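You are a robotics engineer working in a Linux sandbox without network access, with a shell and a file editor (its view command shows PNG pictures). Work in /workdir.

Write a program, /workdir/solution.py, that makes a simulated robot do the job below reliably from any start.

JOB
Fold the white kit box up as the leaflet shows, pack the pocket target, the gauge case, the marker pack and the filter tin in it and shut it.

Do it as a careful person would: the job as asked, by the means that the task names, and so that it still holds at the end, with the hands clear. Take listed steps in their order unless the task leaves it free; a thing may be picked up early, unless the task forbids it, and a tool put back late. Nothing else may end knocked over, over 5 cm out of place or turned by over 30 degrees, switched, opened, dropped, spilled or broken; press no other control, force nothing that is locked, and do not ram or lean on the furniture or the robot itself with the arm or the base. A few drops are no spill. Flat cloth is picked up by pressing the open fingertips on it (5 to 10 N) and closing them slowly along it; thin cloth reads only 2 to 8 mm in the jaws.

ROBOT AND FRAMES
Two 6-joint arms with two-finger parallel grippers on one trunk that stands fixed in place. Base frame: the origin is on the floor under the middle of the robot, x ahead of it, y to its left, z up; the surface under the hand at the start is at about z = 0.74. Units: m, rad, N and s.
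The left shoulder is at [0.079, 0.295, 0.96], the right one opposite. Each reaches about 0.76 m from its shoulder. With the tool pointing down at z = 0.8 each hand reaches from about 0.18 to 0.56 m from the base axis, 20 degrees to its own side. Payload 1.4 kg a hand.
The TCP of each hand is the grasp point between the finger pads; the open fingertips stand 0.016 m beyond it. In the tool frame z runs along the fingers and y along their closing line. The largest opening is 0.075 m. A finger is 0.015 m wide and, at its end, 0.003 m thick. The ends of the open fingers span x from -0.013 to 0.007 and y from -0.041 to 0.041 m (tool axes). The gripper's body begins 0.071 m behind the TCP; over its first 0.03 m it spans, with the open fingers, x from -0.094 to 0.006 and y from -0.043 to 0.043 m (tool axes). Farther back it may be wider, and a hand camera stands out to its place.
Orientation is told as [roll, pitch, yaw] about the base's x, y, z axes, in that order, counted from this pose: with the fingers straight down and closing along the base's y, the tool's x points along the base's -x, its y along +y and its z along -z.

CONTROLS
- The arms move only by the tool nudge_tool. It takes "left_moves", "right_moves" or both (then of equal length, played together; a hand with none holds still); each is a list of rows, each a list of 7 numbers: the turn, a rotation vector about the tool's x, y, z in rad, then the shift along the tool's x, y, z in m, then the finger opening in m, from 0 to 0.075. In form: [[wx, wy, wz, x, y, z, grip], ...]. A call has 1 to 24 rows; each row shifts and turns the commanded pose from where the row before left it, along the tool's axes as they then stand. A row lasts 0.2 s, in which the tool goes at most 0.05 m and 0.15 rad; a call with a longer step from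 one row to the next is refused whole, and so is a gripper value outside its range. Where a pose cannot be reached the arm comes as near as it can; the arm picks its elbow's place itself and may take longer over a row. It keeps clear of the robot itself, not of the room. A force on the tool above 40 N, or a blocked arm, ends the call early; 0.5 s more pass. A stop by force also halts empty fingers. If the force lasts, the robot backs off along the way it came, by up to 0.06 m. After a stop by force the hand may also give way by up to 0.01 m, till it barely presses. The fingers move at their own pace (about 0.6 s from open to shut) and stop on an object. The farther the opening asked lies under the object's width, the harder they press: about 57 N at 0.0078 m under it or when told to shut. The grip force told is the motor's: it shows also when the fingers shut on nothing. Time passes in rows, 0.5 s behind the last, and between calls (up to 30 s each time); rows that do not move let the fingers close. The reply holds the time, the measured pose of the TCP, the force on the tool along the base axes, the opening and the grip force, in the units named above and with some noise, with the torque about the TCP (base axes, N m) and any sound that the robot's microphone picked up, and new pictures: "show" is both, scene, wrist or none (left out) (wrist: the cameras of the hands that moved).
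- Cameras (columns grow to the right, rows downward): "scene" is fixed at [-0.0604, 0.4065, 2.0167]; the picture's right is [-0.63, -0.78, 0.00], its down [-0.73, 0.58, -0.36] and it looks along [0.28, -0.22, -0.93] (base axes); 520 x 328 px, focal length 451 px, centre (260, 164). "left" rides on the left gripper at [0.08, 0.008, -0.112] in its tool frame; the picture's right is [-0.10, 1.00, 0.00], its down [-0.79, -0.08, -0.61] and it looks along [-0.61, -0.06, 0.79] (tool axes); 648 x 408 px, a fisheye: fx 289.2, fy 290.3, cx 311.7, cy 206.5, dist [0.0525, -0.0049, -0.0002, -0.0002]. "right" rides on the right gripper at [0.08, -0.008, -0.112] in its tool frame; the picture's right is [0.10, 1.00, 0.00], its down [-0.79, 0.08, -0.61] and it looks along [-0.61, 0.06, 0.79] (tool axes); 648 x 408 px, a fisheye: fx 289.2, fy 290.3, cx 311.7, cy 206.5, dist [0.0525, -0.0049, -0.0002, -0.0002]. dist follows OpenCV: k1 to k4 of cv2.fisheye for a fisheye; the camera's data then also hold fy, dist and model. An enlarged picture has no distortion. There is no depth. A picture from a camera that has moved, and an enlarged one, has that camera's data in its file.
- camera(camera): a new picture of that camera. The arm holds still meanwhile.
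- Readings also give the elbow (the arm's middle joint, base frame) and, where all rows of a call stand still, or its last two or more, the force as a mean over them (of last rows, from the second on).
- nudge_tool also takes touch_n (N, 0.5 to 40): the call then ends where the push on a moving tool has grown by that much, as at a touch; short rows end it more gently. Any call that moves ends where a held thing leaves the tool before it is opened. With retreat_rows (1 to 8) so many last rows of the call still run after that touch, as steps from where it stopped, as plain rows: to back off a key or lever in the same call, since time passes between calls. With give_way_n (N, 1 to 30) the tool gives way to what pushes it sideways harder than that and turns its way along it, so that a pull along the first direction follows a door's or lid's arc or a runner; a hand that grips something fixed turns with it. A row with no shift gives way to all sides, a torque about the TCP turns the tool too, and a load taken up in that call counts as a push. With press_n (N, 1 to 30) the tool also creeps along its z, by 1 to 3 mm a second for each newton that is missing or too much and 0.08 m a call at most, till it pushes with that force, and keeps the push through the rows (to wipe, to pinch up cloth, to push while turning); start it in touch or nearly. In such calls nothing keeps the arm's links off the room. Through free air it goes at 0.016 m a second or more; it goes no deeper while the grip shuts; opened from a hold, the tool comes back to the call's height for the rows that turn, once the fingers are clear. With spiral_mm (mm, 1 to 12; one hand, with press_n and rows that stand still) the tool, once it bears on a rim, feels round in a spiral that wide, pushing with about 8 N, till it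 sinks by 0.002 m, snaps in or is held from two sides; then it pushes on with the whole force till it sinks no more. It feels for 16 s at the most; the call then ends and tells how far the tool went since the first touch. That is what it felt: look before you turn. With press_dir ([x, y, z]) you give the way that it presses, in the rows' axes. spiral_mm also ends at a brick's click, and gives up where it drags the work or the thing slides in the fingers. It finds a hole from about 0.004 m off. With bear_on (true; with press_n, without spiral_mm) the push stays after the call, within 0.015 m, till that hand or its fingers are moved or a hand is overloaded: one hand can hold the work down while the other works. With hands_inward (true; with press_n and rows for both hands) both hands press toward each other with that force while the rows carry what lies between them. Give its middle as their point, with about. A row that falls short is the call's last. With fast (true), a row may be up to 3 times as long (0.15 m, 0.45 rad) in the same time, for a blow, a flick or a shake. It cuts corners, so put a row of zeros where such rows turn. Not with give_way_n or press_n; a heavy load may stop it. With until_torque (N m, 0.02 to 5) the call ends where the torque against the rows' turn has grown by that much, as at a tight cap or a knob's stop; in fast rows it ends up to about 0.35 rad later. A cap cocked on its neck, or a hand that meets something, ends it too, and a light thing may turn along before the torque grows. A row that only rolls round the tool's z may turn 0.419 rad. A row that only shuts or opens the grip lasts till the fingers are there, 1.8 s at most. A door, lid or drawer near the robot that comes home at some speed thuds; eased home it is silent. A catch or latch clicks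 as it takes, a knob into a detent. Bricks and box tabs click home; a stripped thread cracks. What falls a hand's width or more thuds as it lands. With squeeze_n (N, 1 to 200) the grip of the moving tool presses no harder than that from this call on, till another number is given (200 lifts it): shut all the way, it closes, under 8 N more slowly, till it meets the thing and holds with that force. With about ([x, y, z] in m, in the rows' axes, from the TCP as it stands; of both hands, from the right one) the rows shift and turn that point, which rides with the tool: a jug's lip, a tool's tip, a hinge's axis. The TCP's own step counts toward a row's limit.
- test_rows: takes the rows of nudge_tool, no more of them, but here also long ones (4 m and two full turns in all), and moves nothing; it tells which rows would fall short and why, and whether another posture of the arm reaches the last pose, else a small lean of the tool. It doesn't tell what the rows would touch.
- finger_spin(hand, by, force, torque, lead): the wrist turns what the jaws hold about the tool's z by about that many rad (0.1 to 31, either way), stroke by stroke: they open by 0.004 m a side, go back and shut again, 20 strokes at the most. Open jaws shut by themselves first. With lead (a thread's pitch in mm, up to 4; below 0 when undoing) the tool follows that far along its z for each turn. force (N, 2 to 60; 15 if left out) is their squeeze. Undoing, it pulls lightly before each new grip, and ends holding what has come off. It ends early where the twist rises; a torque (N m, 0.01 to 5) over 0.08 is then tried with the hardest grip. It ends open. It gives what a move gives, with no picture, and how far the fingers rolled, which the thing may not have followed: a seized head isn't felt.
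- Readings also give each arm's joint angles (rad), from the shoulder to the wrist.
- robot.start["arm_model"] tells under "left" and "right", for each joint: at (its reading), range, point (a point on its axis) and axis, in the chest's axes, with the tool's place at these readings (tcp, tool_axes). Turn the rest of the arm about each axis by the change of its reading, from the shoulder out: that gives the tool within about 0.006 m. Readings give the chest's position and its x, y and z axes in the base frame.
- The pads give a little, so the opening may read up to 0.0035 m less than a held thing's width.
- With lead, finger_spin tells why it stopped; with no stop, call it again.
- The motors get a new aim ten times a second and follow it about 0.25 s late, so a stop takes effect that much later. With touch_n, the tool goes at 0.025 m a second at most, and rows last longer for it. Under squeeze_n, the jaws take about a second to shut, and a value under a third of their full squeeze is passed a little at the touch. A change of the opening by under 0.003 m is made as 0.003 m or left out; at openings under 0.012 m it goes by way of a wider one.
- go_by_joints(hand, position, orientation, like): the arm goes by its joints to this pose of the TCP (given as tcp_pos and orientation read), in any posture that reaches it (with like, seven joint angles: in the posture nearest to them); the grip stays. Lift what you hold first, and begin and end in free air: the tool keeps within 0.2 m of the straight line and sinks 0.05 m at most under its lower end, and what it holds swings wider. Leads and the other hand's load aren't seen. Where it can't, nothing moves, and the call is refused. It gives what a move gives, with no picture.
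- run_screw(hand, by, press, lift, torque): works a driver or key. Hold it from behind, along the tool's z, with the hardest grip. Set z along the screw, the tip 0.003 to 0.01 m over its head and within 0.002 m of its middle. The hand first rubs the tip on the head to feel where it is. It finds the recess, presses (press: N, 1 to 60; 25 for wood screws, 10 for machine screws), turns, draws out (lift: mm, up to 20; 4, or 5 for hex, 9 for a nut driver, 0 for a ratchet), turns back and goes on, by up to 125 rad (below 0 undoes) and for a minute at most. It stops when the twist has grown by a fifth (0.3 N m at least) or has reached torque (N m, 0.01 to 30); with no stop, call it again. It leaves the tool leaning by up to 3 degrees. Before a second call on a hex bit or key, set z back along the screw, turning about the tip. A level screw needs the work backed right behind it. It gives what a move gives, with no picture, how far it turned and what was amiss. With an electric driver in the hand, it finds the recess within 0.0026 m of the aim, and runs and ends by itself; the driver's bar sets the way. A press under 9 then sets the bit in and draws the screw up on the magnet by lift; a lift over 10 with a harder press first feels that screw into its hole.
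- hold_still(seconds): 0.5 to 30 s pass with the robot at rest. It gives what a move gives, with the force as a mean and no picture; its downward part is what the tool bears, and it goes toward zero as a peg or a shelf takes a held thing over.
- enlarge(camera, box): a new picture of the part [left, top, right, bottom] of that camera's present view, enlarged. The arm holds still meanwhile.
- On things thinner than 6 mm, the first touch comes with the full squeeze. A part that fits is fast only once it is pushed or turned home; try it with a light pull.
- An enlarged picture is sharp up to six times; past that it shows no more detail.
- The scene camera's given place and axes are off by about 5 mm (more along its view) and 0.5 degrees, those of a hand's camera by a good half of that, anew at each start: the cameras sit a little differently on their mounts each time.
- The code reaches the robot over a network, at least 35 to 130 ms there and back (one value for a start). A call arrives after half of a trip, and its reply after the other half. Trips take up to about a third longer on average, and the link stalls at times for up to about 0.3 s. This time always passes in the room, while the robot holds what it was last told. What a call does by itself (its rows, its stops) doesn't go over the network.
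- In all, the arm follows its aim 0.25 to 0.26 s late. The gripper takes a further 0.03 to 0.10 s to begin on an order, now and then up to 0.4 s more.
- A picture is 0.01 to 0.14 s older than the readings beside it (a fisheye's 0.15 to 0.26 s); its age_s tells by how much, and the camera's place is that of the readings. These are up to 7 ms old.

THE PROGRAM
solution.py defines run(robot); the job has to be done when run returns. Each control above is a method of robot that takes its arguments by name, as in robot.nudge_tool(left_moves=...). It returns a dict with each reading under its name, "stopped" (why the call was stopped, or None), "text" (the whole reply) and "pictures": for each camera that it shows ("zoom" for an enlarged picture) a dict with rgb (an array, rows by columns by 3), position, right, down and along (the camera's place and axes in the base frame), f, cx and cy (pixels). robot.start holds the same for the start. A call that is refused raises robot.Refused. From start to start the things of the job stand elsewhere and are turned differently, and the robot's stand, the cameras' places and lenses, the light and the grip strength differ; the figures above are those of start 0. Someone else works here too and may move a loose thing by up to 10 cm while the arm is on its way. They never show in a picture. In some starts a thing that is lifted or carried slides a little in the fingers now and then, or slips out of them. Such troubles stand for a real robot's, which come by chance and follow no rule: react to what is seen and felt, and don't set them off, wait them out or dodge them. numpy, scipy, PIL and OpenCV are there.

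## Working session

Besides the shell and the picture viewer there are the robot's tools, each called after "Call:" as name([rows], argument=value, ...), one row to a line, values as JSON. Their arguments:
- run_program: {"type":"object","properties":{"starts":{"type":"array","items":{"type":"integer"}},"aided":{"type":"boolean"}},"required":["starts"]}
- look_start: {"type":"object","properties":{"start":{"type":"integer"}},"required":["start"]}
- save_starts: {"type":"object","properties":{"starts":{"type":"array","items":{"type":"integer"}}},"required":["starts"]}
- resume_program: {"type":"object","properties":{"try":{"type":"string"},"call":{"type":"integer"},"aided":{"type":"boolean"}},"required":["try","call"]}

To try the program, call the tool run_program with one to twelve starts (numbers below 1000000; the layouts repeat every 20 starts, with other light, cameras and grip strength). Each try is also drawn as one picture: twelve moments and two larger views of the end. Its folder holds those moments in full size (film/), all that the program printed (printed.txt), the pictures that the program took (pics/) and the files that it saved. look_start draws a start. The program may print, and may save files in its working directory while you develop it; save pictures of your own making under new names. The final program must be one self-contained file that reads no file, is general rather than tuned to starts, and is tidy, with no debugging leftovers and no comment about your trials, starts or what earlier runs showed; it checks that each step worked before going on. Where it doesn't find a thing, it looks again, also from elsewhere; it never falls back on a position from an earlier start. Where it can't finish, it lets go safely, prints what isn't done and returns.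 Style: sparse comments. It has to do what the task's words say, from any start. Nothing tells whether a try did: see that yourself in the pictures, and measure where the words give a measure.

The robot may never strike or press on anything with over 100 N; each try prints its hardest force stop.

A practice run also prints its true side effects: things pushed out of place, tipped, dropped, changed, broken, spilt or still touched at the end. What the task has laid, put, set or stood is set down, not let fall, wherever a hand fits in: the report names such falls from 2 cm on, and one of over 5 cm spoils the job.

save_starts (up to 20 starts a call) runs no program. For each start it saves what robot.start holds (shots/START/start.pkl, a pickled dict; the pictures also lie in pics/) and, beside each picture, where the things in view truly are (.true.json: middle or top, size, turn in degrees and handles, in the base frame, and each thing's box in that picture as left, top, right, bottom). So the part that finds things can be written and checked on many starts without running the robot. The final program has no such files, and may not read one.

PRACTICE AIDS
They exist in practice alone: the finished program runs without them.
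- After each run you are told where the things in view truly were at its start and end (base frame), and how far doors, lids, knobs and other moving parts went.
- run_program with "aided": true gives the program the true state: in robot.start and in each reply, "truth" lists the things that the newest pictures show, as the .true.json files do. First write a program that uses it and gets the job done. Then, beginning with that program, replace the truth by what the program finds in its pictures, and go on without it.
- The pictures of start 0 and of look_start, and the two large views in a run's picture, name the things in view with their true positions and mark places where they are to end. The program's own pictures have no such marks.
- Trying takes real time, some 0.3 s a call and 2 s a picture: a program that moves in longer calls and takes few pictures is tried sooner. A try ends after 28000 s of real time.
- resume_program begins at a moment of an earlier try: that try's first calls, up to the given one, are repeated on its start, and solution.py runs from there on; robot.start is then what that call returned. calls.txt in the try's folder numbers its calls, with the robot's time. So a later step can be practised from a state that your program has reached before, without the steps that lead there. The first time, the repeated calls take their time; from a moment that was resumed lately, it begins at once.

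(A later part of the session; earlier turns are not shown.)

Call:
run_program(starts=[124,129,131,134,135,136,133,137,130,126,122,120], aided=true)

```text
start 124: the program ran to its end; ended at 1138 s after 456 calls; force stops 1, the hardest at 40 N; side effects: gauge case was let fall 3 cm into its place; picture: runs/109_start124/film.png
truly, at the start (base frame, m): white kit box middle [0.483, 0.223, 0.741], turned 173.0 degrees; pocket target middle [0.393, -0.184, 0.752], turned -90.0 degrees; white kit box inside top [0.483, 0.221, 0.743], turned 173.0 degrees; gauge case middle [0.393, -0.26, 0.754], turned -90.0 degrees; marker pack middle [0.497, -0.184, 0.753], turned -90.0 degrees; filter tin middle [0.497, -0.26, 0.753], turned -90.0 degrees; white kit box right back ear middle [0.355, 0.128, 0.741], turned to 0.0 degrees (shut 90.0, open 0.0); white kit box right lid wing middle [0.351, 0.018, 0.741], turned to 0.0 degrees (shut 90.0, open 0.0); kit goods tray middle [0.445, -0.222, 0.746], turned -90.0 degrees; white kit box lid flap middle [0.443, -0.092, 0.741], turned to 0.0 degrees (shut 90.0, open 0.0); white kit box back wall middle [0.469, 0.113, 0.741], turned to -0.0 degrees (shut 90.0, open 0.0); white kit box right side middle [0.368, 0.237, 0.741], turned to 0.0 degrees (shut 90.0, open 0.0); white kit box lid middle [0.456, 0.008, 0.741], turned to 0.0 degrees (shut 90.0, open 0.0); white kit box left lid wing middle [0.56, -0.008, 0.741], turned to 0.0 degrees (shut 90.0, open 0.0); white kit box right front ear middle [0.382, 0.349, 0.741], turned to -0.0 degrees (shut 90.0, open 0.0); white kit box left back ear middle [0.584, 0.099, 0.741], turned to 0.0 degrees (shut 90.0, open 0.0)
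truly, at the end (base frame, m): white kit box middle [0.389, 0.059, 0.741], turned -1.0 degrees; pocket target middle [0.349, 0.031, 0.751], turned -90.0 degrees; white kit box inside top [0.389, 0.061, 0.743], turned -1.0 degrees; marker pack middle [0.497, -0.184, 0.753], turned -90.0 degrees; filter tin middle [0.497, -0.26, 0.753], turned -90.0 degrees; kit goods tray middle [0.445, -0.222, 0.746], turned -90.0 degrees; white kit box lid flap middle [0.391, 0.307, 0.897], turned to 49.4 degrees (shut 90.0, open 0.0); white kit box left lid wing middle [0.305, 0.236, 0.841], turned to 94.2 degrees (shut 90.0, open 0.0); white kit box lid middle [0.39, 0.245, 0.825], turned to -0.1 degrees (shut 90.0, open 0.0); white kit box wall top middle [0.388, -0.024, 0.79], turned to 88.4 degrees (shut 90.0, open 0.0); white kit box front wall middle [0.388, -0.028, 0.766], turned to 89.4 degrees (shut 90.0, open 0.0); white kit box inner wall middle [0.388, -0.02, 0.766], turned to 90.8 degrees (shut 90.0, open 0.0); white kit box right lid wing middle [0.476, 0.235, 0.841], turned to 94.3 degrees (shut 90.0, open 0.0); white kit box right side middle [0.48, 0.058, 0.766], turned to 90.1 degrees (shut 90.0, open 0.0)
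truly, parts that move: white kit box right back ear turns from 90 (shut) to 0 (open) degrees: 0 at the start, -57.8 to 155.3 on the way, 89.9 at the end; white kit box right lid wing turns from 90 (shut) to 0 (open) degrees: 0 at the start, 0 to 169.3 on the way, 94.3 at the end; white kit box lid flap turns from 90 (shut) to 0 (open) degrees: 0 at the start, -0.1 to 128 on the way, 49.4 at the end; white kit box back wall turns from 90 (shut) to 0 (open) degrees: -0 at the start, -1 to 89.6 on the way, 40.2 at the end; white kit box right side turns from 90 (shut) to 0 (open) degrees: 0 at the start, 0 to 157.7 on the way, 90.1 at the end; white kit box lid turns from 90 (shut) to 0 (open) degrees: 0 at the start, -1.4 to 8.1 on the way, -0.1 at the end; white kit box left lid wing turns from 90 (shut) to 0 (open) degrees: 0 at the start, 0 to 170.7 on the way, 94.2 at the end; white kit box right front ear turns from 90 (shut) to 0 (open) degrees: -0 at the start, -57.5 to 154.7 on the way, 89.6 at the end
Not done: the gauge case is not to be seen

start 129: the program ran to its end; ended at 1310 s after 543 calls; force stops 2, the hardest at 40 N; side effects: none; picture: runs/109_start129/film.png
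truly, at the start (base frame, m): white kit box middle [0.413, 0.218, 0.741], turned -171.0 degrees; pocket target middle [0.343, -0.184, 0.752], turned -90.0 degrees; white kit box inside top [0.413, 0.216, 0.743], turned -171.0 degrees; gauge case middle [0.343, -0.26, 0.754], turned -90.0 degrees; marker pack middle [0.447, -0.184, 0.753], turned -90.0 degrees; filter tin middle [0.447, -0.26, 0.753], turned -90.0 degrees; white kit box right back ear middle [0.317, 0.09, 0.741], turned to 0.0 degrees (shut 90.0, open 0.0); white kit box right side middle [0.299, 0.199, 0.741], turned to 0.0 degrees (shut 90.0, open 0.0); white kit box back wall middle [0.431, 0.109, 0.741], turned to -0.0 degrees (shut 90.0, open 0.0); white kit box right lid wing middle [0.345, -0.016, 0.741], turned to 0.0 degrees (shut 90.0, open 0.0); white kit box right front ear middle [0.281, 0.31, 0.741], turned to -0.0 degrees (shut 90.0, open 0.0); white kit box lid middle [0.449, 0.005, 0.741], turned to 0.0 degrees (shut 90.0, open 0.0); white kit box front wall middle [0.395, 0.327, 0.741], turned to -0.0 degrees (shut 90.0, open 0.0); white kit box wall top middle [0.391, 0.354, 0.741], turned to -0.0 degrees (shut 90.0, open 0.0); white kit box left back ear middle [0.545, 0.128, 0.741], turned to 0.0 degrees (shut 90.0, open 0.0); white kit box left side middle [0.527, 0.237, 0.741], turned to 0.0 degrees (shut 90.0, open 0.0)
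truly, at the end (base frame, m): white kit box middle [0.377, 0.2, 0.741], turned 26.0 degrees; pocket target middle [0.347, 0.161, 0.751], turned -62.0 degrees; white kit box inside top [0.376, 0.201, 0.743], turned 26.0 degrees; gauge case middle [0.332, 0.215, 0.753], turned -64.0 degrees; marker pack middle [0.468, 0.099, 0.749], turned -83.0 degrees; filter tin middle [0.447, -0.26, 0.753], turned -90.0 degrees; white kit box inner wall middle [0.418, 0.116, 0.789], turned to 72.1 degrees (shut 90.0, open 0.0); white kit box wall top middle [0.429, 0.095, 0.782], turned to 47.7 degrees (shut 90.0, open 0.0); white kit box front wall middle [0.422, 0.108, 0.76], turned to 50.5 degrees (shut 90.0, open 0.0); white kit box left front ear middle [0.359, 0.096, 0.765], turned to 87.4 degrees (shut 90.0, open 0.0); white kit box lid flap middle [0.262, 0.433, 0.884], turned to 50.3 degrees (shut 90.0, open 0.0); white kit box left side middle [0.295, 0.159, 0.766], turned to 90.2 degrees (shut 90.0, open 0.0); white kit box right side middle [0.459, 0.24, 0.766], turned to 90.2 degrees (shut 90.0, open 0.0); white kit box right lid wing middle [0.372, 0.402, 0.834], turned to 95.0 degrees (shut 90.0, open 0.0); white kit box left back ear middle [0.282, 0.246, 0.765], turned to 89.5 degrees (shut 90.0, open 0.0); white kit box right back ear middle [0.398, 0.303, 0.765], turned to 89.5 degrees (shut 90.0, open 0.0)
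truly, parts that move: white kit box right back ear turns from 90 (shut) to 0 (open) degrees: 0 at the start, -45.5 to 154.9 on the way, 89.5 at the end; white kit box right side turns from 90 (shut) to 0 (open) degrees: 0 at the start, 0 to 153.8 on the way, 90.2 at the end; white kit box back wall turns from 90 (shut) to 0 (open) degrees: -0 at the start, -1 to 89 on the way, 37.2 at the end; white kit box right lid wing turns from 90 (shut) to 0 (open) degrees: 0 at the start, 0 to 170.9 on the way, 95 at the end; white kit box right front ear turns from 90 (shut) to 0 (open) degrees: -0 at the start, -45.2 to 155.6 on the way, 87.4 at the end; white kit box lid turns from 90 (shut) to 0 (open) degrees: 0 at the start, -1.1 to 1.8 on the way, -1.1 at the end; white kit box front wall turns from 90 (shut) to 0 (open) degrees: -0 at the start, -0.2 to 90.6 on the way, 50.5 at the end; white kit box wall top turns from 90 (shut) to 0 (open) degrees: -0 at the start, -0 to 82.4 on the way, 47.7 at the end
Not done: the marker pack is not in the box

start 131: the program ran to its end; ended at 1114 s after 457 calls; force stops 0; side effects: none; picture: runs/109_start131/film.png
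truly, at the start (base frame, m): white kit box middle [0.432, 0.195, 0.741], turned 169.0 degrees; pocket target middle [0.393, -0.234, 0.752], turned -90.0 degrees; white kit box inside top [0.432, 0.193, 0.743], turned 169.0 degrees; gauge case middle [0.393, -0.31, 0.754], turned -90.0 degrees; marker pack middle [0.497, -0.234, 0.753], turned -90.0 degrees; filter tin middle [0.497, -0.31, 0.753], turned -90.0 degrees; white kit box right back ear middle [0.298, 0.108, 0.741], turned to 0.0 degrees (shut 90.0, open 0.0); kit goods tray middle [0.445, -0.272, 0.746], turned -90.0 degrees; white kit box lid flap middle [0.372, -0.117, 0.741], turned to 0.0 degrees (shut 90.0, open 0.0); white kit box right lid wing middle [0.287, -0.001, 0.741], turned to 0.0 degrees (shut 90.0, open 0.0); white kit box back wall middle [0.411, 0.086, 0.741], turned to -0.0 degrees (shut 90.0, open 0.0); white kit box right side middle [0.319, 0.217, 0.741], turned to 0.0 degrees (shut 90.0, open 0.0); white kit box lid middle [0.391, -0.018, 0.741], turned to 0.0 degrees (shut 90.0, open 0.0); white kit box left lid wing middle [0.495, -0.041, 0.741], turned to 0.0 degrees (shut 90.0, open 0.0); white kit box left back ear middle [0.525, 0.065, 0.741], turned to 0.0 degrees (shut 90.0, open 0.0); white kit box right front ear middle [0.34, 0.327, 0.741], turned to -0.0 degrees (shut 90.0, open 0.0)
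truly, at the end (base frame, m): white kit box middle [0.381, 0.058, 0.741], turned -3.0 degrees; white kit box inside top [0.381, 0.059, 0.743], turned -3.0 degrees; kit goods tray middle [0.445, -0.272, 0.746], turned -90.0 degrees; white kit box wall top middle [0.376, -0.026, 0.79], turned to 86.2 degrees (shut 90.0, open 0.0); white kit box front wall middle [0.376, -0.029, 0.766], turned to 89.4 degrees (shut 90.0, open 0.0); white kit box inner wall middle [0.377, -0.022, 0.766], turned to 92.9 degrees (shut 90.0, open 0.0); white kit box lid flap middle [0.377, -0.017, 0.764], turned to 85.3 degrees (shut 90.0, open 0.0); white kit box left side middle [0.289, 0.063, 0.766], turned to 89.6 degrees (shut 90.0, open 0.0); white kit box left lid wing middle [0.296, 0.067, 0.768], turned to 94.1 degrees (shut 90.0, open 0.0); white kit box lid middle [0.381, 0.065, 0.787], turned to 94.4 degrees (shut 90.0, open 0.0); white kit box right lid wing middle [0.467, 0.057, 0.768], turned to 94.0 degrees (shut 90.0, open 0.0); white kit box right side middle [0.472, 0.053, 0.766], turned to 90.0 degrees (shut 90.0, open 0.0); white kit box left back ear middle [0.321, 0.144, 0.766], turned to 89.7 degrees (shut 90.0, open 0.0)
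truly, parts that move: white kit box right back ear turns from 90 (shut) to 0 (open) degrees: 0 at the start, -15.3 to 155.1 on the way, 89.5 at the end; white kit box lid flap turns from 90 (shut) to 0 (open) degrees: 0 at the start, -0.1 to 127.3 on the way, 85.3 at the end; white kit box right lid wing turns from 90 (shut) to 0 (open) degrees: 0 at the start, 0 to 169.7 on the way, 94 at the end; white kit box back wall turns from 90 (shut) to 0 (open) degrees: -0 at the start, -0.8 to 90.5 on the way, 87.5 at the end; white kit box right side turns from 90 (shut) to 0 (open) degrees: 0 at the start, 0 to 143.3 on the way, 90 at the end; white kit box lid turns from 90 (shut) to 0 (open) degrees: 0 at the start, -0.2 to 94.8 on the way, 94.4 at the end; white kit box left lid wing turns from 90 (shut) to 0 (open) degrees: 0 at the start, 0 to 169.7 on the way, 94.1 at the end; white kit box left back ear turns from 90 (shut) to 0 (open) degrees: 0 at the start, -78.2 to 155.2 on the way, 89.7 at the end

start 134: the program ran to its end; ended at 1145 s after 457 calls; force stops 0; side effects: none; picture: runs/109_start134/film.png
truly, at the start (base frame, m): white kit box middle [0.406, 0.166, 0.741], turned 173.0 degrees; pocket target middle [0.343, -0.234, 0.752], turned -90.0 degrees; white kit box inside top [0.405, 0.165, 0.743], turned 173.0 degrees; gauge case middle [0.343, -0.31, 0.754], turned -90.0 degrees; marker pack middle [0.447, -0.234, 0.753], turned -90.0 degrees; filter tin middle [0.447, -0.31, 0.753], turned -90.0 degrees; kit goods tray middle [0.395, -0.272, 0.746], turned -90.0 degrees; white kit box lid flap middle [0.368, -0.149, 0.741], turned to 0.0 degrees (shut 90.0, open 0.0); white kit box right back ear middle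 [0.278, 0.071, 0.741], turned to 0.0 degrees (shut 90.0, open 0.0); white kit box right lid wing middle [0.275, -0.039, 0.741], turned to 0.0 degrees (shut 90.0, open 0.0); white kit box right side middle [0.291, 0.18, 0.741], turned to 0.0 degrees (shut 90.0, open 0.0); white kit box back wall middle [0.393, 0.056, 0.741], turned to -0.0 degrees (shut 90.0, open 0.0); white kit box lid middle [0.38, -0.048, 0.741], turned to 0.0 degrees (shut 90.0, open 0.0); white kit box left lid wing middle [0.485, -0.064, 0.741], turned to 0.0 degrees (shut 90.0, open 0.0); white kit box right front ear middle [0.304, 0.292, 0.741], turned to -0.0 degrees (shut 90.0, open 0.0); white kit box left back ear middle [0.507, 0.044, 0.741], turned to 0.0 degrees (shut 90.0, open 0.0)
truly, at the end (base frame, m): white kit box middle [0.384, 0.062, 0.741], turned -2.0 degrees; pocket target middle [0.343, 0.033, 0.751], turned -92.0 degrees; white kit box inside top [0.384, 0.064, 0.743], turned -2.0 degrees; gauge case middle [0.35, 0.098, 0.753], turned -92.0 degrees; marker pack middle [0.429, 0.096, 0.752], turned -93.0 degrees; kit goods tray middle [0.395, -0.272, 0.746], turned -90.0 degrees; white kit box wall top middle [0.381, -0.022, 0.79], turned to 87.6 degrees (shut 90.0, open 0.0); white kit box front wall middle [0.381, -0.025, 0.766], turned to 89.4 degrees (shut 90.0, open 0.0); white kit box inner wall middle [0.381, -0.018, 0.766], turned to 91.6 degrees (shut 90.0, open 0.0); white kit box lid flap middle [0.381, -0.013, 0.763], turned to 85.0 degrees (shut 90.0, open 0.0); white kit box left side middle [0.292, 0.065, 0.766], turned to 89.6 degrees (shut 90.0, open 0.0); white kit box left lid wing middle [0.298, 0.07, 0.767], turned to 92.4 degrees (shut 90.0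, open 0.0); white kit box lid middle [0.384, 0.069, 0.786], turned to 94.7 degrees (shut 90.0, open 0.0); white kit box right lid wing middle [0.469, 0.063, 0.768], turned to 94.6 degrees (shut 90.0, open 0.0); white kit box right side middle [0.475, 0.059, 0.766], turned to 89.6 degrees (shut 90.0, open 0.0); white kit box left back ear middle [0.322, 0.148, 0.766], turned to 89.6 degrees (shut 90.0, open 0.0)
truly, parts that move: white kit box lid flap turns from 90 (shut) to 0 (open) degrees: 0 at the start, -0.1 to 128.6 on the way, 85 at the end; white kit box right back ear turns from 90 (shut) to 0 (open) degrees: 0 at the start, -33.9 to 155.1 on the way, 89.5 at the end; white kit box right lid wing turns from 90 (shut) to 0 (open) degrees: 0 at the start, 0 to 170.5 on the way, 94.6 at the end; white kit box right side turns from 90 (shut) to 0 (open) degrees: 0 at the start, 0 to 149.7 on the way, 89.6 at the end; white kit box back wall turns from 90 (shut) to 0 (open) degrees: -0 at the start, -1.1 to 90.5 on the way, 90.5 at the end; white kit box lid turns from 90 (shut) to 0 (open) degrees: 0 at the start, -0.4 to 94.8 on the way, 94.7 at the end; white kit box left lid wing turns from 90 (shut) to 0 (open) degrees: 0 at the start, 0 to 166.8 on the way, 92.4 at the end; white kit box right front ear turns from 90 (shut) to 0 (open) degrees: -0 at the start, -33.4 to 154.8 on the way, 89.6 at the end

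start 135: the program ran to its end; ended at 1265 s after 526 calls; force stops 1, the hardest at 40 N; side effects: none; picture: runs/109_start135/film.png
truly, at the start (base frame, m): white kit box middle [0.436, 0.157, 0.741], turned 168.0 degrees; pocket target middle [0.393, -0.234, 0.752], turned -90.0 degrees; white kit box inside top [0.436, 0.156, 0.743], turned 168.0 degrees; gauge case middle [0.393, -0.31, 0.754], turned -90.0 degrees; marker pack middle [0.497, -0.234, 0.753], turned -90.0 degrees; filter tin middle [0.497, -0.31, 0.753], turned -90.0 degrees; white kit box right back ear middle [0.301, 0.073, 0.741], turned to 0.0 degrees (shut 90.0, open 0.0); white kit box right lid wing middle [0.288, -0.036, 0.741], turned to 0.0 degrees (shut 90.0, open 0.0); white kit box lid flap middle [0.371, -0.153, 0.741], turned to 0.0 degrees (shut 90.0, open 0.0); kit goods tray middle [0.445, -0.272, 0.746], turned -90.0 degrees; white kit box back wall middle [0.413, 0.049, 0.741], turned to -0.0 degrees (shut 90.0, open 0.0); white kit box lid middle [0.392, -0.054, 0.741], turned to 0.0 degrees (shut 90.0, open 0.0); white kit box right side middle [0.323, 0.181, 0.741], turned to 0.0 degrees (shut 90.0, open 0.0); white kit box left lid wing middle [0.495, -0.079, 0.741], turned to 0.0 degrees (shut 90.0, open 0.0); white kit box left back ear middle [0.527, 0.026, 0.741], turned to 0.0 degrees (shut 90.0, open 0.0); white kit box right front ear middle [0.346, 0.291, 0.741], turned to -0.0 degrees (shut 90.0, open 0.0)
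truly, at the end (base frame, m): white kit box middle [0.372, 0.058, 0.741], turned -2.0 degrees; pocket target middle [0.333, 0.029, 0.751], turned -92.0 degrees; white kit box inside top [0.373, 0.06, 0.743], turned -2.0 degrees; kit goods tray middle [0.445, -0.272, 0.746], turned -90.0 degrees; white kit box wall top middle [0.37, -0.025, 0.79], turned to 87.0 degrees (shut 90.0, open 0.0); white kit box front wall middle [0.37, -0.029, 0.766], turned to 89.4 degrees (shut 90.0, open 0.0); white kit box inner wall middle [0.37, -0.021, 0.766], turned to 92.1 degrees (shut 90.0, open 0.0); white kit box lid flap middle [0.37, -0.017, 0.764], turned to 85.3 degrees (shut 90.0, open 0.0); white kit box left side middle [0.281, 0.061, 0.766], turned to 89.6 degrees (shut 90.0, open 0.0); white kit box left lid wing middle [0.289, 0.065, 0.768], turned to 99.1 degrees (shut 90.0, open 0.0); white kit box lid middle [0.373, 0.065, 0.787], turned to 94.4 degrees (shut 90.0, open 0.0); white kit box right lid wing middle [0.458, 0.06, 0.768], turned to 94.7 degrees (shut 90.0, open 0.0); white kit box right side middle [0.464, 0.056, 0.766], turned to 90.3 degrees (shut 90.0, open 0.0); white kit box left back ear middle [0.31, 0.143, 0.766], turned to 89.8 degrees (shut 90.0, open 0.0)
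truly, parts that move: white kit box right back ear turns from 90 (shut) to 0 (open) degrees: 0 at the start, -56.5 to 155.2 on the way, 89.5 at the end; white kit box right lid wing turns from 90 (shut) to 0 (open) degrees: 0 at the start, 0 to 170 on the way, 94.7 at the end; white kit box lid flap turns from 90 (shut) to 0 (open) degrees: 0 at the start, -0.1 to 128.8 on the way, 85.3 at the end; white kit box back wall turns from 90 (shut) to 0 (open) degrees: -0 at the start, -1.1 to 90.5 on the way, 87.6 at the end; white kit box lid turns from 90 (shut) to 0 (open) degrees: 0 at the start, -0.4 to 94.8 on the way, 94.4 at the end; white kit box right side turns from 90 (shut) to 0 (open) degrees: 0 at the start, 0 to 157.3 on the way, 90.3 at the end; white kit box left lid wing turns from 90 (shut) to 0 (open) degrees: 0 at the start, 0 to 172 on the way, 99.1 at the end; white kit box left back ear turns from 90 (shut) to 0 (open) degrees: 0 at the start, -72.5 to 154.8 on the way, 89.8 at the end

start 136: the program ran to its end; ended at 1079 s after 424 calls; force stops 0; side effects: none; picture: runs/109_start136/film.png
truly, at the start (base frame, m): white kit box middle [0.455, 0.169, 0.741], turned 169.0 degrees; pocket target middle [0.343, -0.234, 0.752], turned -90.0 degrees; white kit box inside top [0.455, 0.168, 0.743], turned 169.0 degrees; gauge case middle [0.343, -0.31, 0.754], turned -90.0 degrees; marker pack middle [0.447, -0.234, 0.753], turned -90.0 degrees; filter tin middle [0.447, -0.31, 0.753], turned -90.0 degrees; white kit box right lid wing middle [0.309, -0.025, 0.741], turned to 0.0 degrees (shut 90.0, open 0.0); white kit box right back ear middle [0.321, 0.084, 0.741], turned to 0.0 degrees (shut 90.0, open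 0.0); white kit box lid middle [0.413, -0.043, 0.741], turned to 0.0 degrees (shut 90.0, open 0.0); white kit box back wall middle [0.434, 0.061, 0.741], turned to -0.0 degrees (shut 90.0, open 0.0); white kit box right side middle [0.342, 0.192, 0.741], turned to 0.0 degrees (shut 90.0, open 0.0); white kit box lid flap middle [0.393, -0.142, 0.741], turned to 0.0 degrees (shut 90.0, open 0.0); white kit box left lid wing middle [0.516, -0.067, 0.741], turned to 0.0 degrees (shut 90.0, open 0.0); white kit box left back ear middle [0.547, 0.039, 0.741], turned to 0.0 degrees (shut 90.0, open 0.0); white kit box right front ear middle [0.364, 0.302, 0.741], turned to -0.0 degrees (shut 90.0, open 0.0); white kit box left side middle [0.569, 0.147, 0.741], turned to 0.0 degrees (shut 90.0, open 0.0)
truly, at the end (base frame, m): white kit box middle [0.389, 0.06, 0.741], turned -2.0 degrees; white kit box inside top [0.389, 0.062, 0.743], turned -2.0 degrees; kit goods tray middle [0.395, -0.272, 0.746], turned -90.0 degrees; white kit box wall top middle [0.387, -0.023, 0.79], turned to 82.2 degrees (shut 90.0, open 0.0); white kit box front wall middle [0.387, -0.027, 0.766], turned to 89.5 degrees (shut 90.0, open 0.0); white kit box inner wall middle [0.387, -0.02, 0.767], turned to 96.8 degrees (shut 90.0, open 0.0); white kit box lid flap middle [0.387, -0.015, 0.763], turned to 84.9 degrees (shut 90.0, open 0.0); white kit box left side middle [0.298, 0.063, 0.766], turned to 89.6 degrees (shut 90.0, open 0.0); white kit box left lid wing middle [0.303, 0.067, 0.767], turned to 93.2 degrees (shut 90.0, open 0.0); white kit box lid middle [0.389, 0.067, 0.786], turned to 94.8 degrees (shut 90.0, open 0.0); white kit box right lid wing middle [0.475, 0.062, 0.768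], turned to 94.4 degrees (shut 90.0, open 0.0); white kit box right side middle [0.481, 0.057, 0.766], turned to 89.7 degrees (shut 90.0, open 0.0); white kit box left back ear middle [0.327, 0.145, 0.766], turned to 89.6 degrees (shut 90.0, open 0.0)
truly, parts that move: white kit box right lid wing turns from 90 (shut) to 0 (open) degrees: 0 at the start, 0 to 169.6 on the way, 94.4 at the end; white kit box right back ear turns from 90 (shut) to 0 (open) degrees: 0 at the start, -24.3 to 155.4 on the way, 89.6 at the end; white kit box lid turns from 90 (shut) to 0 (open) degrees: 0 at the start, -0.2 to 94.8 on the way, 94.8 at the end; white kit box back wall turns from 90 (shut) to 0 (open) degrees: -0 at the start, -1.5 to 90.5 on the way, 90.5 at the end; white kit box right side turns from 90 (shut) to 0 (open) degrees: 0 at the start, 0 to 146.5 on the way, 89.7 at the end; white kit box lid flap turns from 90 (shut) to 0 (open) degrees: 0 at the start, -0.1 to 128.1 on the way, 84.9 at the end; white kit box left lid wing turns from 90 (shut) to 0 (open) degrees: 0 at the start, 0 to 168 on the way, 93.2 at the end; white kit box left back ear turns from 90 (shut) to 0 (open) degrees: 0 at the start, -73.9 to 154.7 on the way, 89.6 at the end

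start 133: the program ran to its end; ended at 1174 s after 479 calls; force stops 0; side effects: none; picture: runs/109_start133/film.png
truly, at the start (base frame, m): white kit box middle [0.402, 0.173, 0.741], turned 176.0 degrees; pocket target middle [0.343, -0.234, 0.752], turned -90.0 degrees; white kit box inside top [0.402, 0.171, 0.743], turned 176.0 degrees; gauge case middle [0.343, -0.31, 0.754], turned -90.0 degrees; marker pack middle [0.447, -0.234, 0.753], turned -90.0 degrees; filter tin middle [0.447, -0.31, 0.753], turned -90.0 degrees; white kit box right back ear middle [0.278, 0.072, 0.741], turned to 0.0 degrees (shut 90.0, open 0.0); white kit box lid flap middle [0.377, -0.144, 0.741], turned to 0.0 degrees (shut 90.0, open 0.0); white kit box right lid wing middle [0.28, -0.038, 0.741], turned to 0.0 degrees (shut 90.0, open 0.0); kit goods tray middle [0.395, -0.272, 0.746], turned -90.0 degrees; white kit box back wall middle [0.393, 0.062, 0.741], turned to -0.0 degrees (shut 90.0, open 0.0); white kit box right side middle [0.287, 0.182, 0.741], turned to 0.0 degrees (shut 90.0, open 0.0); white kit box lid middle [0.385, -0.043, 0.741], turned to 0.0 degrees (shut 90.0, open 0.0); white kit box left lid wing middle [0.49, -0.054, 0.741], turned to 0.0 degrees (shut 90.0, open 0.0); white kit box left back ear middle [0.509, 0.054, 0.741], turned to 0.0 degrees (shut 90.0, open 0.0); white kit box right front ear middle [0.296, 0.294, 0.741], turned to -0.0 degrees (shut 90.0, open 0.0)
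truly, at the end (base frame, m): white kit box middle [0.389, 0.064, 0.741], turned -1.0 degrees; pocket target middle [0.348, 0.031, 0.751], turned -91.0 degrees; white kit box inside top [0.389, 0.065, 0.743], turned -1.0 degrees; kit goods tray middle [0.395, -0.272, 0.746], turned -90.0 degrees; white kit box wall top middle [0.388, -0.02, 0.79], turned to 84.9 degrees (shut 90.0, open 0.0); white kit box front wall middle [0.388, -0.023, 0.766], turned to 89.4 degrees (shut 90.0, open 0.0); white kit box inner wall middle [0.388, -0.016, 0.766], turned to 94.3 degrees (shut 90.0, open 0.0); white kit box lid flap middle [0.388, -0.012, 0.765], turned to 85.5 degrees (shut 90.0, open 0.0); white kit box left side middle [0.298, 0.066, 0.766], turned to 89.6 degrees (shut 90.0, open 0.0); white kit box left lid wing middle [0.303, 0.07, 0.768], turned to 92.5 degrees (shut 90.0, open 0.0); white kit box lid middle [0.39, 0.071, 0.787], turned to 94.2 degrees (shut 90.0, open 0.0); white kit box right lid wing middle [0.474, 0.066, 0.768], turned to 96.4 degrees (shut 90.0, open 0.0); white kit box right side middle [0.481, 0.062, 0.766], turned to 90.1 degrees (shut 90.0, open 0.0); white kit box left back ear middle [0.327, 0.148, 0.766], turned to 89.6 degrees (shut 90.0, open 0.0); white kit box back wall middle [0.391, 0.151, 0.766], turned to 87.5 degrees (shut 90.0, open 0.0)
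truly, parts that move: white kit box right back ear turns from 90 (shut) to 0 (open) degrees: 0 at the start, -78.8 to 155.2 on the way, 89.6 at the end; white kit box lid flap turns from 90 (shut) to 0 (open) degrees: 0 at the start, -0.1 to 128 on the way, 85.5 at the end; white kit box right lid wing turns from 90 (shut) to 0 (open) degrees: 0 at the start, 0 to 172 on the way, 96.4 at the end; white kit box back wall turns from 90 (shut) to 0 (open) degrees: -0 at the start, -0.9 to 90.5 on the way, 87.5 at the end; white kit box right side turns from 90 (shut) to 0 (open) degrees: 0 at the start, 0 to 163.1 on the way, 90.1 at the end; white kit box lid turns from 90 (shut) to 0 (open) degrees: 0 at the start, -0.3 to 94.8 on the way, 94.2 at the end; white kit box left lid wing turns from 90 (shut) to 0 (open) degrees: 0 at the start, 0 to 167 on the way, 92.5 at the end; white kit box left back ear turns from 90 (shut) to 0 (open) degrees: 0 at the start, -71.3 to 153.6 on the way, 89.6 at the end

start 137: the program ran to its end; ended at 1112 s after 453 calls; force stops 1, the hardest at 40 N; side effects: none; picture: runs/109_start137/film.png
truly, at the start (base frame, m): white kit box middle [0.394, 0.13, 0.741], turned -162.0 degrees; pocket target middle [0.343, -0.284, 0.752], turned -90.0 degrees; white kit box inside top [0.394, 0.128, 0.743], turned -162.0 degrees; gauge case middle [0.343, -0.36, 0.754], turned -90.0 degrees; marker pack middle [0.447, -0.284, 0.753], turned -90.0 degrees; filter tin middle [0.447, -0.36, 0.753], turned -90.0 degrees; white kit box right back ear middle [0.319, -0.011, 0.741], turned to 0.0 degrees (shut 90.0, open 0.0); white kit box right side middle [0.284, 0.094, 0.741], turned to 0.0 degrees (shut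 90.0, open 0.0); white kit box back wall middle [0.428, 0.025, 0.741], turned to -0.0 degrees (shut 90.0, open 0.0); white kit box right lid wing middle [0.362, -0.112, 0.741], turned to 0.0 degrees (shut 90.0, open 0.0); white kit box right front ear middle [0.249, 0.2, 0.741], turned to -0.0 degrees (shut 90.0, open 0.0); white kit box lid middle [0.461, -0.076, 0.741], turned to 0.0 degrees (shut 90.0, open 0.0); white kit box front wall middle [0.359, 0.235, 0.741], turned to -0.0 degrees (shut 90.0, open 0.0); white kit box wall top middle [0.351, 0.261, 0.741], turned to -0.0 degrees (shut 90.0, open 0.0); white kit box left back ear middle [0.538, 0.061, 0.741], turned to 0.0 degrees (shut 90.0, open 0.0); white kit box left side middle [0.504, 0.166, 0.741], turned to 0.0 degrees (shut 90.0, open 0.0)
truly, at the end (base frame, m): white kit box middle [0.402, 0.061, 0.741], turned 1.0 degrees; white kit box inside top [0.402, 0.063, 0.743], turned 1.0 degrees; kit goods tray middle [0.395, -0.322, 0.746], turned -90.0 degrees; white kit box wall top middle [0.403, -0.022, 0.79], turned to 81.8 degrees (shut 90.0, open 0.0); white kit box front wall middle [0.403, -0.026, 0.766], turned to 89.5 degrees (shut 90.0, open 0.0); white kit box inner wall middle [0.403, -0.018, 0.767], turned to 97.3 degrees (shut 90.0, open 0.0); white kit box lid flap middle [0.403, -0.014, 0.763], turned to 85.0 degrees (shut 90.0, open 0.0); white kit box left side middle [0.31, 0.06, 0.766], turned to 89.6 degrees (shut 90.0, open 0.0); white kit box left lid wing middle [0.316, 0.065, 0.767], turned to 93.8 degrees (shut 90.0, open 0.0); white kit box lid middle [0.401, 0.068, 0.786], turned to 94.8 degrees (shut 90.0, open 0.0); white kit box right lid wing middle [0.487, 0.067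, 0.768], turned to 95.7 degrees (shut 90.0, open 0.0); white kit box right side middle [0.493, 0.062, 0.766], turned to 90.7 degrees (shut 90.0, open 0.0); white kit box left back ear middle [0.336, 0.144, 0.766], turned to 89.5 degrees (shut 90.0, open 0.0)
truly, parts that move: white kit box right back ear turns from 90 (shut) to 0 (open) degrees: 0 at the start, -78.2 to 155.5 on the way, 89.8 at the end; white kit box right side turns from 90 (shut) to 0 (open) degrees: 0 at the start, 0 to 162.7 on the way, 90.7 at the end; white kit box back wall turns from 90 (shut) to 0 (open) degrees: -0 at the start, -1.1 to 90.5 on the way, 87.6 at the end; white kit box right lid wing turns from 90 (shut) to 0 (open) degrees: 0 at the start, 0 to 172 on the way, 95.7 at the end; white kit box right front ear turns from 90 (shut) to 0 (open) degrees: -0 at the start, -77.9 to 154.9 on the way, 89.6 at the end; white kit box lid turns from 90 (shut) to 0 (open) degrees: 0 at the start, -0.4 to 94.8 on the way, 94.8 at the end; white kit box front wall turns from 90 (shut) to 0 (open) degrees: -0 at the start, -0.1 to 90.6 on the way, 89.5 at the end; white kit box wall top turns from 90 (shut) to 0 (open) degrees: -0 at the start, -0 to 82.6 on the way, 81.8 at the end

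start 130: the program ran to its end; ended at 1392 s after 585 calls; force stops 2, the hardest at 40 N; side effects: none; picture: runs/109_start130/film.png
truly, at the start (base frame, m): white kit box middle [0.439, 0.117, 0.741], turned 170.0 degrees; pocket target middle [0.393, -0.284, 0.752], turned -90.0 degrees; white kit box inside top [0.439, 0.115, 0.743], turned 170.0 degrees; gauge case middle [0.393, -0.36, 0.754], turned -90.0 degrees; marker pack middle [0.497, -0.284, 0.753], turned -90.0 degrees; filter tin middle [0.497, -0.36, 0.753], turned -90.0 degrees; white kit box right back ear middle [0.306, 0.029, 0.741], turned to 0.0 degrees (shut 90.0, open 0.0); white kit box right side middle [0.325, 0.137, 0.741], turned to 0.0 degrees (shut 90.0, open 0.0); white kit box right lid wing middle [0.296, -0.08, 0.741], turned to 0.0 degrees (shut 90.0, open 0.0); white kit box back wall middle [0.419, 0.008, 0.741], turned to -0.0 degrees (shut 90.0, open 0.0); white kit box lid middle [0.401, -0.096, 0.741], turned to 0.0 degrees (shut 90.0, open 0.0); white kit box right front ear middle [0.346, 0.248, 0.741], turned to -0.0 degrees (shut 90.0, open 0.0); white kit box lid flap middle [0.383, -0.196, 0.741], turned to 0.0 degrees (shut 90.0, open 0.0); white kit box left back ear middle [0.533, -0.012, 0.741], turned to 0.0 degrees (shut 90.0, open 0.0); white kit box front wall middle [0.459, 0.226, 0.741], turned to -0.0 degrees (shut 90.0, open 0.0); white kit box left lid wing middle [0.504, -0.118, 0.741], turned to 0.0 degrees (shut 90.0, open 0.0)
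truly, at the end (base frame, m): white kit box middle [0.398, 0.067, 0.741], turned 0.0 degrees; white kit box inside top [0.398, 0.068, 0.743], turned 0.0 degrees; kit goods tray middle [0.445, -0.322, 0.746], turned -90.0 degrees; white kit box wall top middle [0.398, -0.017, 0.79], turned to 81.9 degrees (shut 90.0, open 0.0); white kit box front wall middle [0.398, -0.02, 0.766], turned to 89.5 degrees (shut 90.0, open 0.0); white kit box inner wall middle [0.398, -0.013, 0.767], turned to 97.2 degrees (shut 90.0, open 0.0); white kit box lid flap middle [0.398, -0.008, 0.764], turned to 85.1 degrees (shut 90.0, open 0.0); white kit box left side middle [0.307, 0.067, 0.766], turned to 89.6 degrees (shut 90.0, open 0.0); white kit box left lid wing middle [0.311, 0.072, 0.768], turned to 89.7 degrees (shut 90.0, open 0.0); white kit box lid middle [0.398, 0.074, 0.786], turned to 94.6 degrees (shut 90.0, open 0.0); white kit box right side middle [0.49, 0.066, 0.766], turned to 89.8 degrees (shut 90.0, open 0.0); white kit box right lid wing middle [0.486, 0.071, 0.768], turned to 88.9 degrees (shut 90.0, open 0.0); white kit box left back ear middle [0.334, 0.151, 0.766], turned to 89.4 degrees (shut 90.0, open 0.0)
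truly, parts that move: white kit box right back ear turns from 90 (shut) to 0 (open) degrees: 0 at the start, -44 to 155.2 on the way, 89.7 at the end; white kit box right side turns from 90 (shut) to 0 (open) degrees: 0 at the start, 0 to 153.4 on the way, 89.8 at the end; white kit box right lid wing turns from 90 (shut) to 0 (open) degrees: 0 at the start, 0 to 161.8 on the way, 88.9 at the end; white kit box back wall turns from 90 (shut) to 0 (open) degrees: -0 at the start, -1 to 90.5 on the way, 88.4 at the end; white kit box lid turns from 90 (shut) to 0 (open) degrees: 0 at the start, -0.4 to 94.8 on the way, 94.6 at the end; white kit box right front ear turns from 90 (shut) to 0 (open) degrees: -0 at the start, -43.7 to 155.2 on the way, 89.6 at the end; white kit box lid flap turns from 90 (shut) to 0 (open) degrees: 0 at the start, -0.1 to 127.8 on the way, 85.1 at the end; white kit box left back ear turns from 90 (shut) to 0 (open) degrees: 0 at the start, -78.4 to 155.1 on the way, 89.4 at the end

start 126: the program ran to its end; ended at 1326 s after 542 calls; force stops 1, the hardest at 40 N; side effects: none; picture: runs/109_start126/film.png
truly, at the start (base frame, m): white kit box middle [0.522, 0.226, 0.741], turned 141.0 degrees; pocket target middle [0.443, -0.184, 0.752], turned -90.0 degrees; white kit box inside top [0.521, 0.225, 0.743], turned 141.0 degrees; gauge case middle [0.443, -0.26, 0.754], turned -90.0 degrees; marker pack middle [0.547, -0.184, 0.753], turned -90.0 degrees; filter tin middle [0.547, -0.26, 0.753], turned -90.0 degrees; white kit box right lid wing middle [0.301, 0.123, 0.741], turned to 0.0 degrees (shut 90.0, open 0.0); white kit box lid flap middle [0.321, -0.019, 0.741], turned to 0.0 degrees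 (shut 90.0, open 0.0); white kit box lid middle [0.385, 0.059, 0.741], turned to -0.0 degrees (shut 90.0, open 0.0); white kit box right back ear middle [0.363, 0.214, 0.741], turned to 0.0 degrees (shut 90.0, open 0.0); white kit box back wall middle [0.452, 0.141, 0.741], turned to -0.0 degrees (shut 90.0, open 0.0); white kit box left lid wing middle [0.465, -0.01, 0.741], turned to 0.0 degrees (shut 90.0, open 0.0); white kit box right side middle [0.432, 0.3, 0.741], turned to 0.0 degrees (shut 90.0, open 0.0); white kit box left back ear middle [0.542, 0.068, 0.741], turned to 0.0 degrees (shut 90.0, open 0.0); kit goods tray middle [0.495, -0.222, 0.746], turned -90.0 degrees
truly, at the end (base frame, m): white kit box middle [0.398, 0.073, 0.741], turned 0.0 degrees; pocket target middle [0.356, 0.044, 0.751], turned -90.0 degrees; white kit box inside top [0.398, 0.075, 0.743], turned 0.0 degrees; kit goods tray middle [0.495, -0.222, 0.746], turned -90.0 degrees; white kit box wall top middle [0.398, -0.011, 0.79], turned to 83.0 degrees (shut 90.0, open 0.0); white kit box front wall middle [0.398, -0.014, 0.766], turned to 89.4 degrees (shut 90.0, open 0.0); white kit box inner wall middle [0.398, -0.007, 0.767], turned to 96.1 degrees (shut 90.0, open 0.0); white kit box lid flap middle [0.398, -0.002, 0.764], turned to 85.2 degrees (shut 90.0, open 0.0); white kit box left side middle [0.306, 0.073, 0.766], turned to 89.6 degrees (shut 90.0, open 0.0); white kit box left lid wing middle [0.312, 0.077, 0.768], turned to 94.3 degrees (shut 90.0, open 0.0); white kit box lid middle [0.397, 0.08, 0.786], turned to 94.5 degrees (shut 90.0, open 0.0); white kit box right lid wing middle [0.482, 0.078, 0.768], turned to 96.7 degrees (shut 90.0, open 0.0); white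 kit box right side middle [0.489, 0.073, 0.766], turned to 90.3 degrees (shut 90.0, open 0.0); white kit box left back ear middle [0.333, 0.156, 0.766], turned to 89.8 degrees (shut 90.0, open 0.0)
truly, parts that move: white kit box right lid wing turns from 90 (shut) to 0 (open) degrees: 0 at the start, 0 to 172 on the way, 96.7 at the end; white kit box lid flap turns from 90 (shut) to 0 (open) degrees: 0 at the start, -0.1 to 128.8 on the way, 85.2 at the end; white kit box lid turns from 90 (shut) to 0 (open) degrees: -0 at the start, -0.7 to 94.8 on the way, 94.5 at the end; white kit box right back ear turns from 90 (shut) to 0 (open) degrees: 0 at the start, -78.8 to 155.6 on the way, 89.8 at the end; white kit box back wall turns from 90 (shut) to 0 (open) degrees: -0 at the start, -1 to 90.5 on the way, 90.5 at the end; white kit box left lid wing turns from 90 (shut) to 0 (open) degrees: 0 at the start, 0 to 171.1 on the way, 94.3 at the end; white kit box right side turns from 90 (shut) to 0 (open) degrees: 0 at the start, 0 to 163.1 on the way, 90.3 at the end; white kit box left back ear turns from 90 (shut) to 0 (open) degrees: 0 at the start, -78.4 to 153.2 on the way, 89.8 at the end

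start 122: the program ran to its end; ended at 1307 s after 534 calls; force stops 0; side effects: none; picture: runs/109_start122/film.png
truly, at the start (base frame, m): white kit box middle [0.518, 0.29, 0.741], turned -166.0 degrees; pocket target middle [0.443, -0.134, 0.752], turned -90.0 degrees; white kit box inside top [0.518, 0.288, 0.743], turned -166.0 degrees; gauge case middle [0.443, -0.21, 0.754], turned -90.0 degrees; marker pack middle [0.547, -0.134, 0.753], turned -90.0 degrees; filter tin middle [0.547, -0.21, 0.753], turned -90.0 degrees; white kit box right side middle [0.406, 0.262, 0.741], turned to 0.0 degrees (shut 90.0, open 0.0); white kit box right back ear middle [0.432, 0.155, 0.741], turned to 0.0 degrees (shut 90.0, open 0.0); white kit box right front ear middle [0.379, 0.371, 0.741], turned to -0.0 degrees (shut 90.0, open 0.0); white kit box back wall middle [0.544, 0.182, 0.741], turned to -0.0 degrees (shut 90.0, open 0.0); white kit box right lid wing middle [0.468, 0.052, 0.741], turned to 0.0 degrees (shut 90.0, open 0.0); white kit box front wall middle [0.491, 0.397, 0.741], turned to -0.0 degrees (shut 90.0, open 0.0); white kit box lid middle [0.57, 0.08, 0.741], turned to 0.0 degrees (shut 90.0, open 0.0); white kit box wall top middle [0.485, 0.424, 0.741], turned to -0.0 degrees (shut 90.0, open 0.0); white kit box inner wall middle [0.478, 0.45, 0.741], turned to -0.0 degrees (shut 90.0, open 0.0); white kit box left side middle [0.63, 0.318, 0.741], turned to 0.0 degrees (shut 90.0, open 0.0)
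truly, at the end (base frame, m): white kit box middle [0.403, 0.076, 0.741], turned 0.0 degrees; pocket target middle [0.364, 0.046, 0.751], turned -90.0 degrees; white kit box inside top [0.403, 0.078, 0.743], turned 0.0 degrees; kit goods tray middle [0.495, -0.172, 0.746], turned -90.0 degrees; white kit box wall top middle [0.403, -0.007, 0.79], turned to 88.0 degrees (shut 90.0, open 0.0); white kit box front wall middle [0.403, -0.011, 0.766], turned to 89.4 degrees (shut 90.0, open 0.0); white kit box inner wall middle [0.403, -0.004, 0.766], turned to 91.2 degrees (shut 90.0, open 0.0); white kit box lid flap middle [0.403, 0.001, 0.763], turned to 84.9 degrees (shut 90.0, open 0.0); white kit box left side middle [0.311, 0.076, 0.766], turned to 89.6 degrees (shut 90.0, open 0.0); white kit box left lid wing middle [0.316, 0.081, 0.768], turned to 90.9 degrees (shut 90.0, open 0.0); white kit box lid middle [0.403, 0.083, 0.786], turned to 94.7 degrees (shut 90.0, open 0.0); white kit box right lid wing middle [0.489, 0.081, 0.768], turned to 93.2 degrees (shut 90.0, open 0.0); white kit box right side middle [0.494, 0.076, 0.766], turned to 90.2 degrees (shut 90.0, open 0.0); white kit box left back ear middle [0.338, 0.159, 0.766], turned to 89.6 degrees (shut 90.0, open 0.0)
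truly, parts that move: white kit box right side turns from 90 (shut) to 0 (open) degrees: 0 at the start, 0 to 157.7 on the way, 90.2 at the end; white kit box right back ear turns from 90 (shut) to 0 (open) degrees: 0 at the start, -57.8 to 155 on the way, 89.5 at the end; white kit box right front ear turns from 90 (shut) to 0 (open) degrees: -0 at the start, -57.5 to 155.2 on the way, 89.6 at the end; white kit box back wall turns from 90 (shut) to 0 (open) degrees: -0 at the start, -1.1 to 90.5 on the way, 87.5 at the end; white kit box right lid wing turns from 90 (shut) to 0 (open) degrees: 0 at the start, 0 to 166 on the way, 93.2 at the end; white kit box front wall turns from 90 (shut) to 0 (open) degrees: -0 at the start, -0.5 to 90.6 on the way, 89.4 at the end; white kit box lid turns from 90 (shut) to 0 (open) degrees: 0 at the start, -0.6 to 94.8 on the way, 94.7 at the end; white kit box wall top turns from 90 (shut) to 0 (open) degrees: -0 at the start, -0 to 89.5 on the way, 88 at the end

start 120: the program ran to its end; ended at 1179 s after 491 calls; force stops 1, the hardest at 40 N; side effects: none; picture: runs/109_start120/film.png
truly, at the start (base frame, m): white kit box middle [0.345, 0.301, 0.741], turned 175.0 degrees; pocket target middle [0.293, -0.084, 0.752], turned -90.0 degrees; white kit box inside top [0.344, 0.299, 0.743], turned 175.0 degrees; gauge case middle [0.293, -0.16, 0.754], turned -90.0 degrees; marker pack middle [0.397, -0.084, 0.753], turned -90.0 degrees; filter tin middle [0.397, -0.16, 0.753], turned -90.0 degrees; white kit box back wall middle [0.335, 0.19, 0.741], turned to -0.0 degrees (shut 90.0, open 0.0); white kit box left back ear middle [0.45, 0.181, 0.741], turned to 0.0 degrees (shut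 90.0, open 0.0); white kit box lid middle [0.326, 0.085, 0.741], turned to 0.0 degrees (shut 90.0, open 0.0); white kit box right back ear middle [0.22, 0.201, 0.741], turned to 0.0 degrees (shut 90.0, open 0.0); white kit box left lid wing middle [0.431, 0.073, 0.741], turned to 0.0 degrees (shut 90.0, open 0.0); white kit box left side middle [0.46, 0.291, 0.741], turned to 0.0 degrees (shut 90.0, open 0.0); white kit box right lid wing middle [0.221, 0.091, 0.741], turned to 0.0 degrees (shut 90.0, open 0.0); white kit box right side middle [0.229, 0.311, 0.741], turned to 0.0 degrees (shut 90.0, open 0.0); white kit box lid flap middle [0.317, -0.015, 0.741], turned to 0.0 degrees (shut 90.0, open 0.0); white kit box front wall middle [0.354, 0.411, 0.741], turned to -0.0 degrees (shut 90.0, open 0.0)
truly, at the end (base frame, m): white kit box middle [0.384, 0.064, 0.741], turned -1.0 degrees; pocket target middle [0.342, 0.033, 0.751], turned -92.0 degrees; white kit box inside top [0.384, 0.066, 0.743], turned -1.0 degrees; gauge case middle [0.349, 0.096, 0.753], turned -91.0 degrees; marker pack middle [0.432, 0.096, 0.752], turned -91.0 degrees; filter tin middle [0.434, 0.027, 0.752], turned -93.0 degrees; kit goods tray middle [0.345, -0.122, 0.746], turned -90.0 degrees; white kit box left front ear middle [0.32, -0.018, 0.766], turned to 89.6 degrees (shut 90.0, open 0.0); white kit box wall top middle [0.383, -0.019, 0.79], turned to 83.1 degrees (shut 90.0, open 0.0); white kit box front wall middle [0.383, -0.022, 0.766], turned to 89.4 degrees (shut 90.0, open 0.0); white kit box inner wall middle [0.383, -0.015, 0.767], turned to 96.0 degrees (shut 90.0, open 0.0); white kit box lid flap middle [0.383, -0.011, 0.764], turned to 85.1 degrees (shut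 90.0, open 0.0); white kit box left side middle [0.293, 0.066, 0.766], turned to 89.6 degrees (shut 90.0, open 0.0); white kit box left lid wing middle [0.298, 0.071, 0.768], turned to 93.0 degrees (shut 90.0, open 0.0); white kit box lid middle [0.385, 0.071, 0.786], turned to 94.6 degrees (shut 90.0, open 0.0); white kit box right side middle [0.476, 0.063, 0.766], turned to 89.9 degrees (shut 90.0, open 0.0)
truly, parts that move: white kit box back wall turns from 90 (shut) to 0 (open) degrees: -0 at the start, -0.8 to 89.3 on the way, 39.8 at the end; white kit box left back ear turns from 90 (shut) to 0 (open) degrees: 0 at the start, -77.7 to 154.9 on the way, 89.6 at the end; white kit box lid turns from 90 (shut) to 0 (open) degrees: 0 at the start, -0.4 to 94.8 on the way, 94.6 at the end; white kit box right back ear turns from 90 (shut) to 0 (open) degrees: 0 at the start, -25.8 to 155.2 on the way, 89.6 at the end; white kit box left lid wing turns from 90 (shut) to 0 (open) degrees: 0 at the start, 0 to 169.9 on the way, 93 at the end; white kit box left side turns from 90 (shut) to 0 (open) degrees: 0 at the start, 0 to 162.9 on the way, 89.6 at the end; white kit box right lid wing turns from 90 (shut) to 0 (open) degrees: 0 at the start, 0 to 168.9 on the way, 93.2 at the end; white kit box right side turns from 90 (shut) to 0 (open) degrees: 0 at the start, 0 to 147.1 on the way, 89.9 at the end
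```

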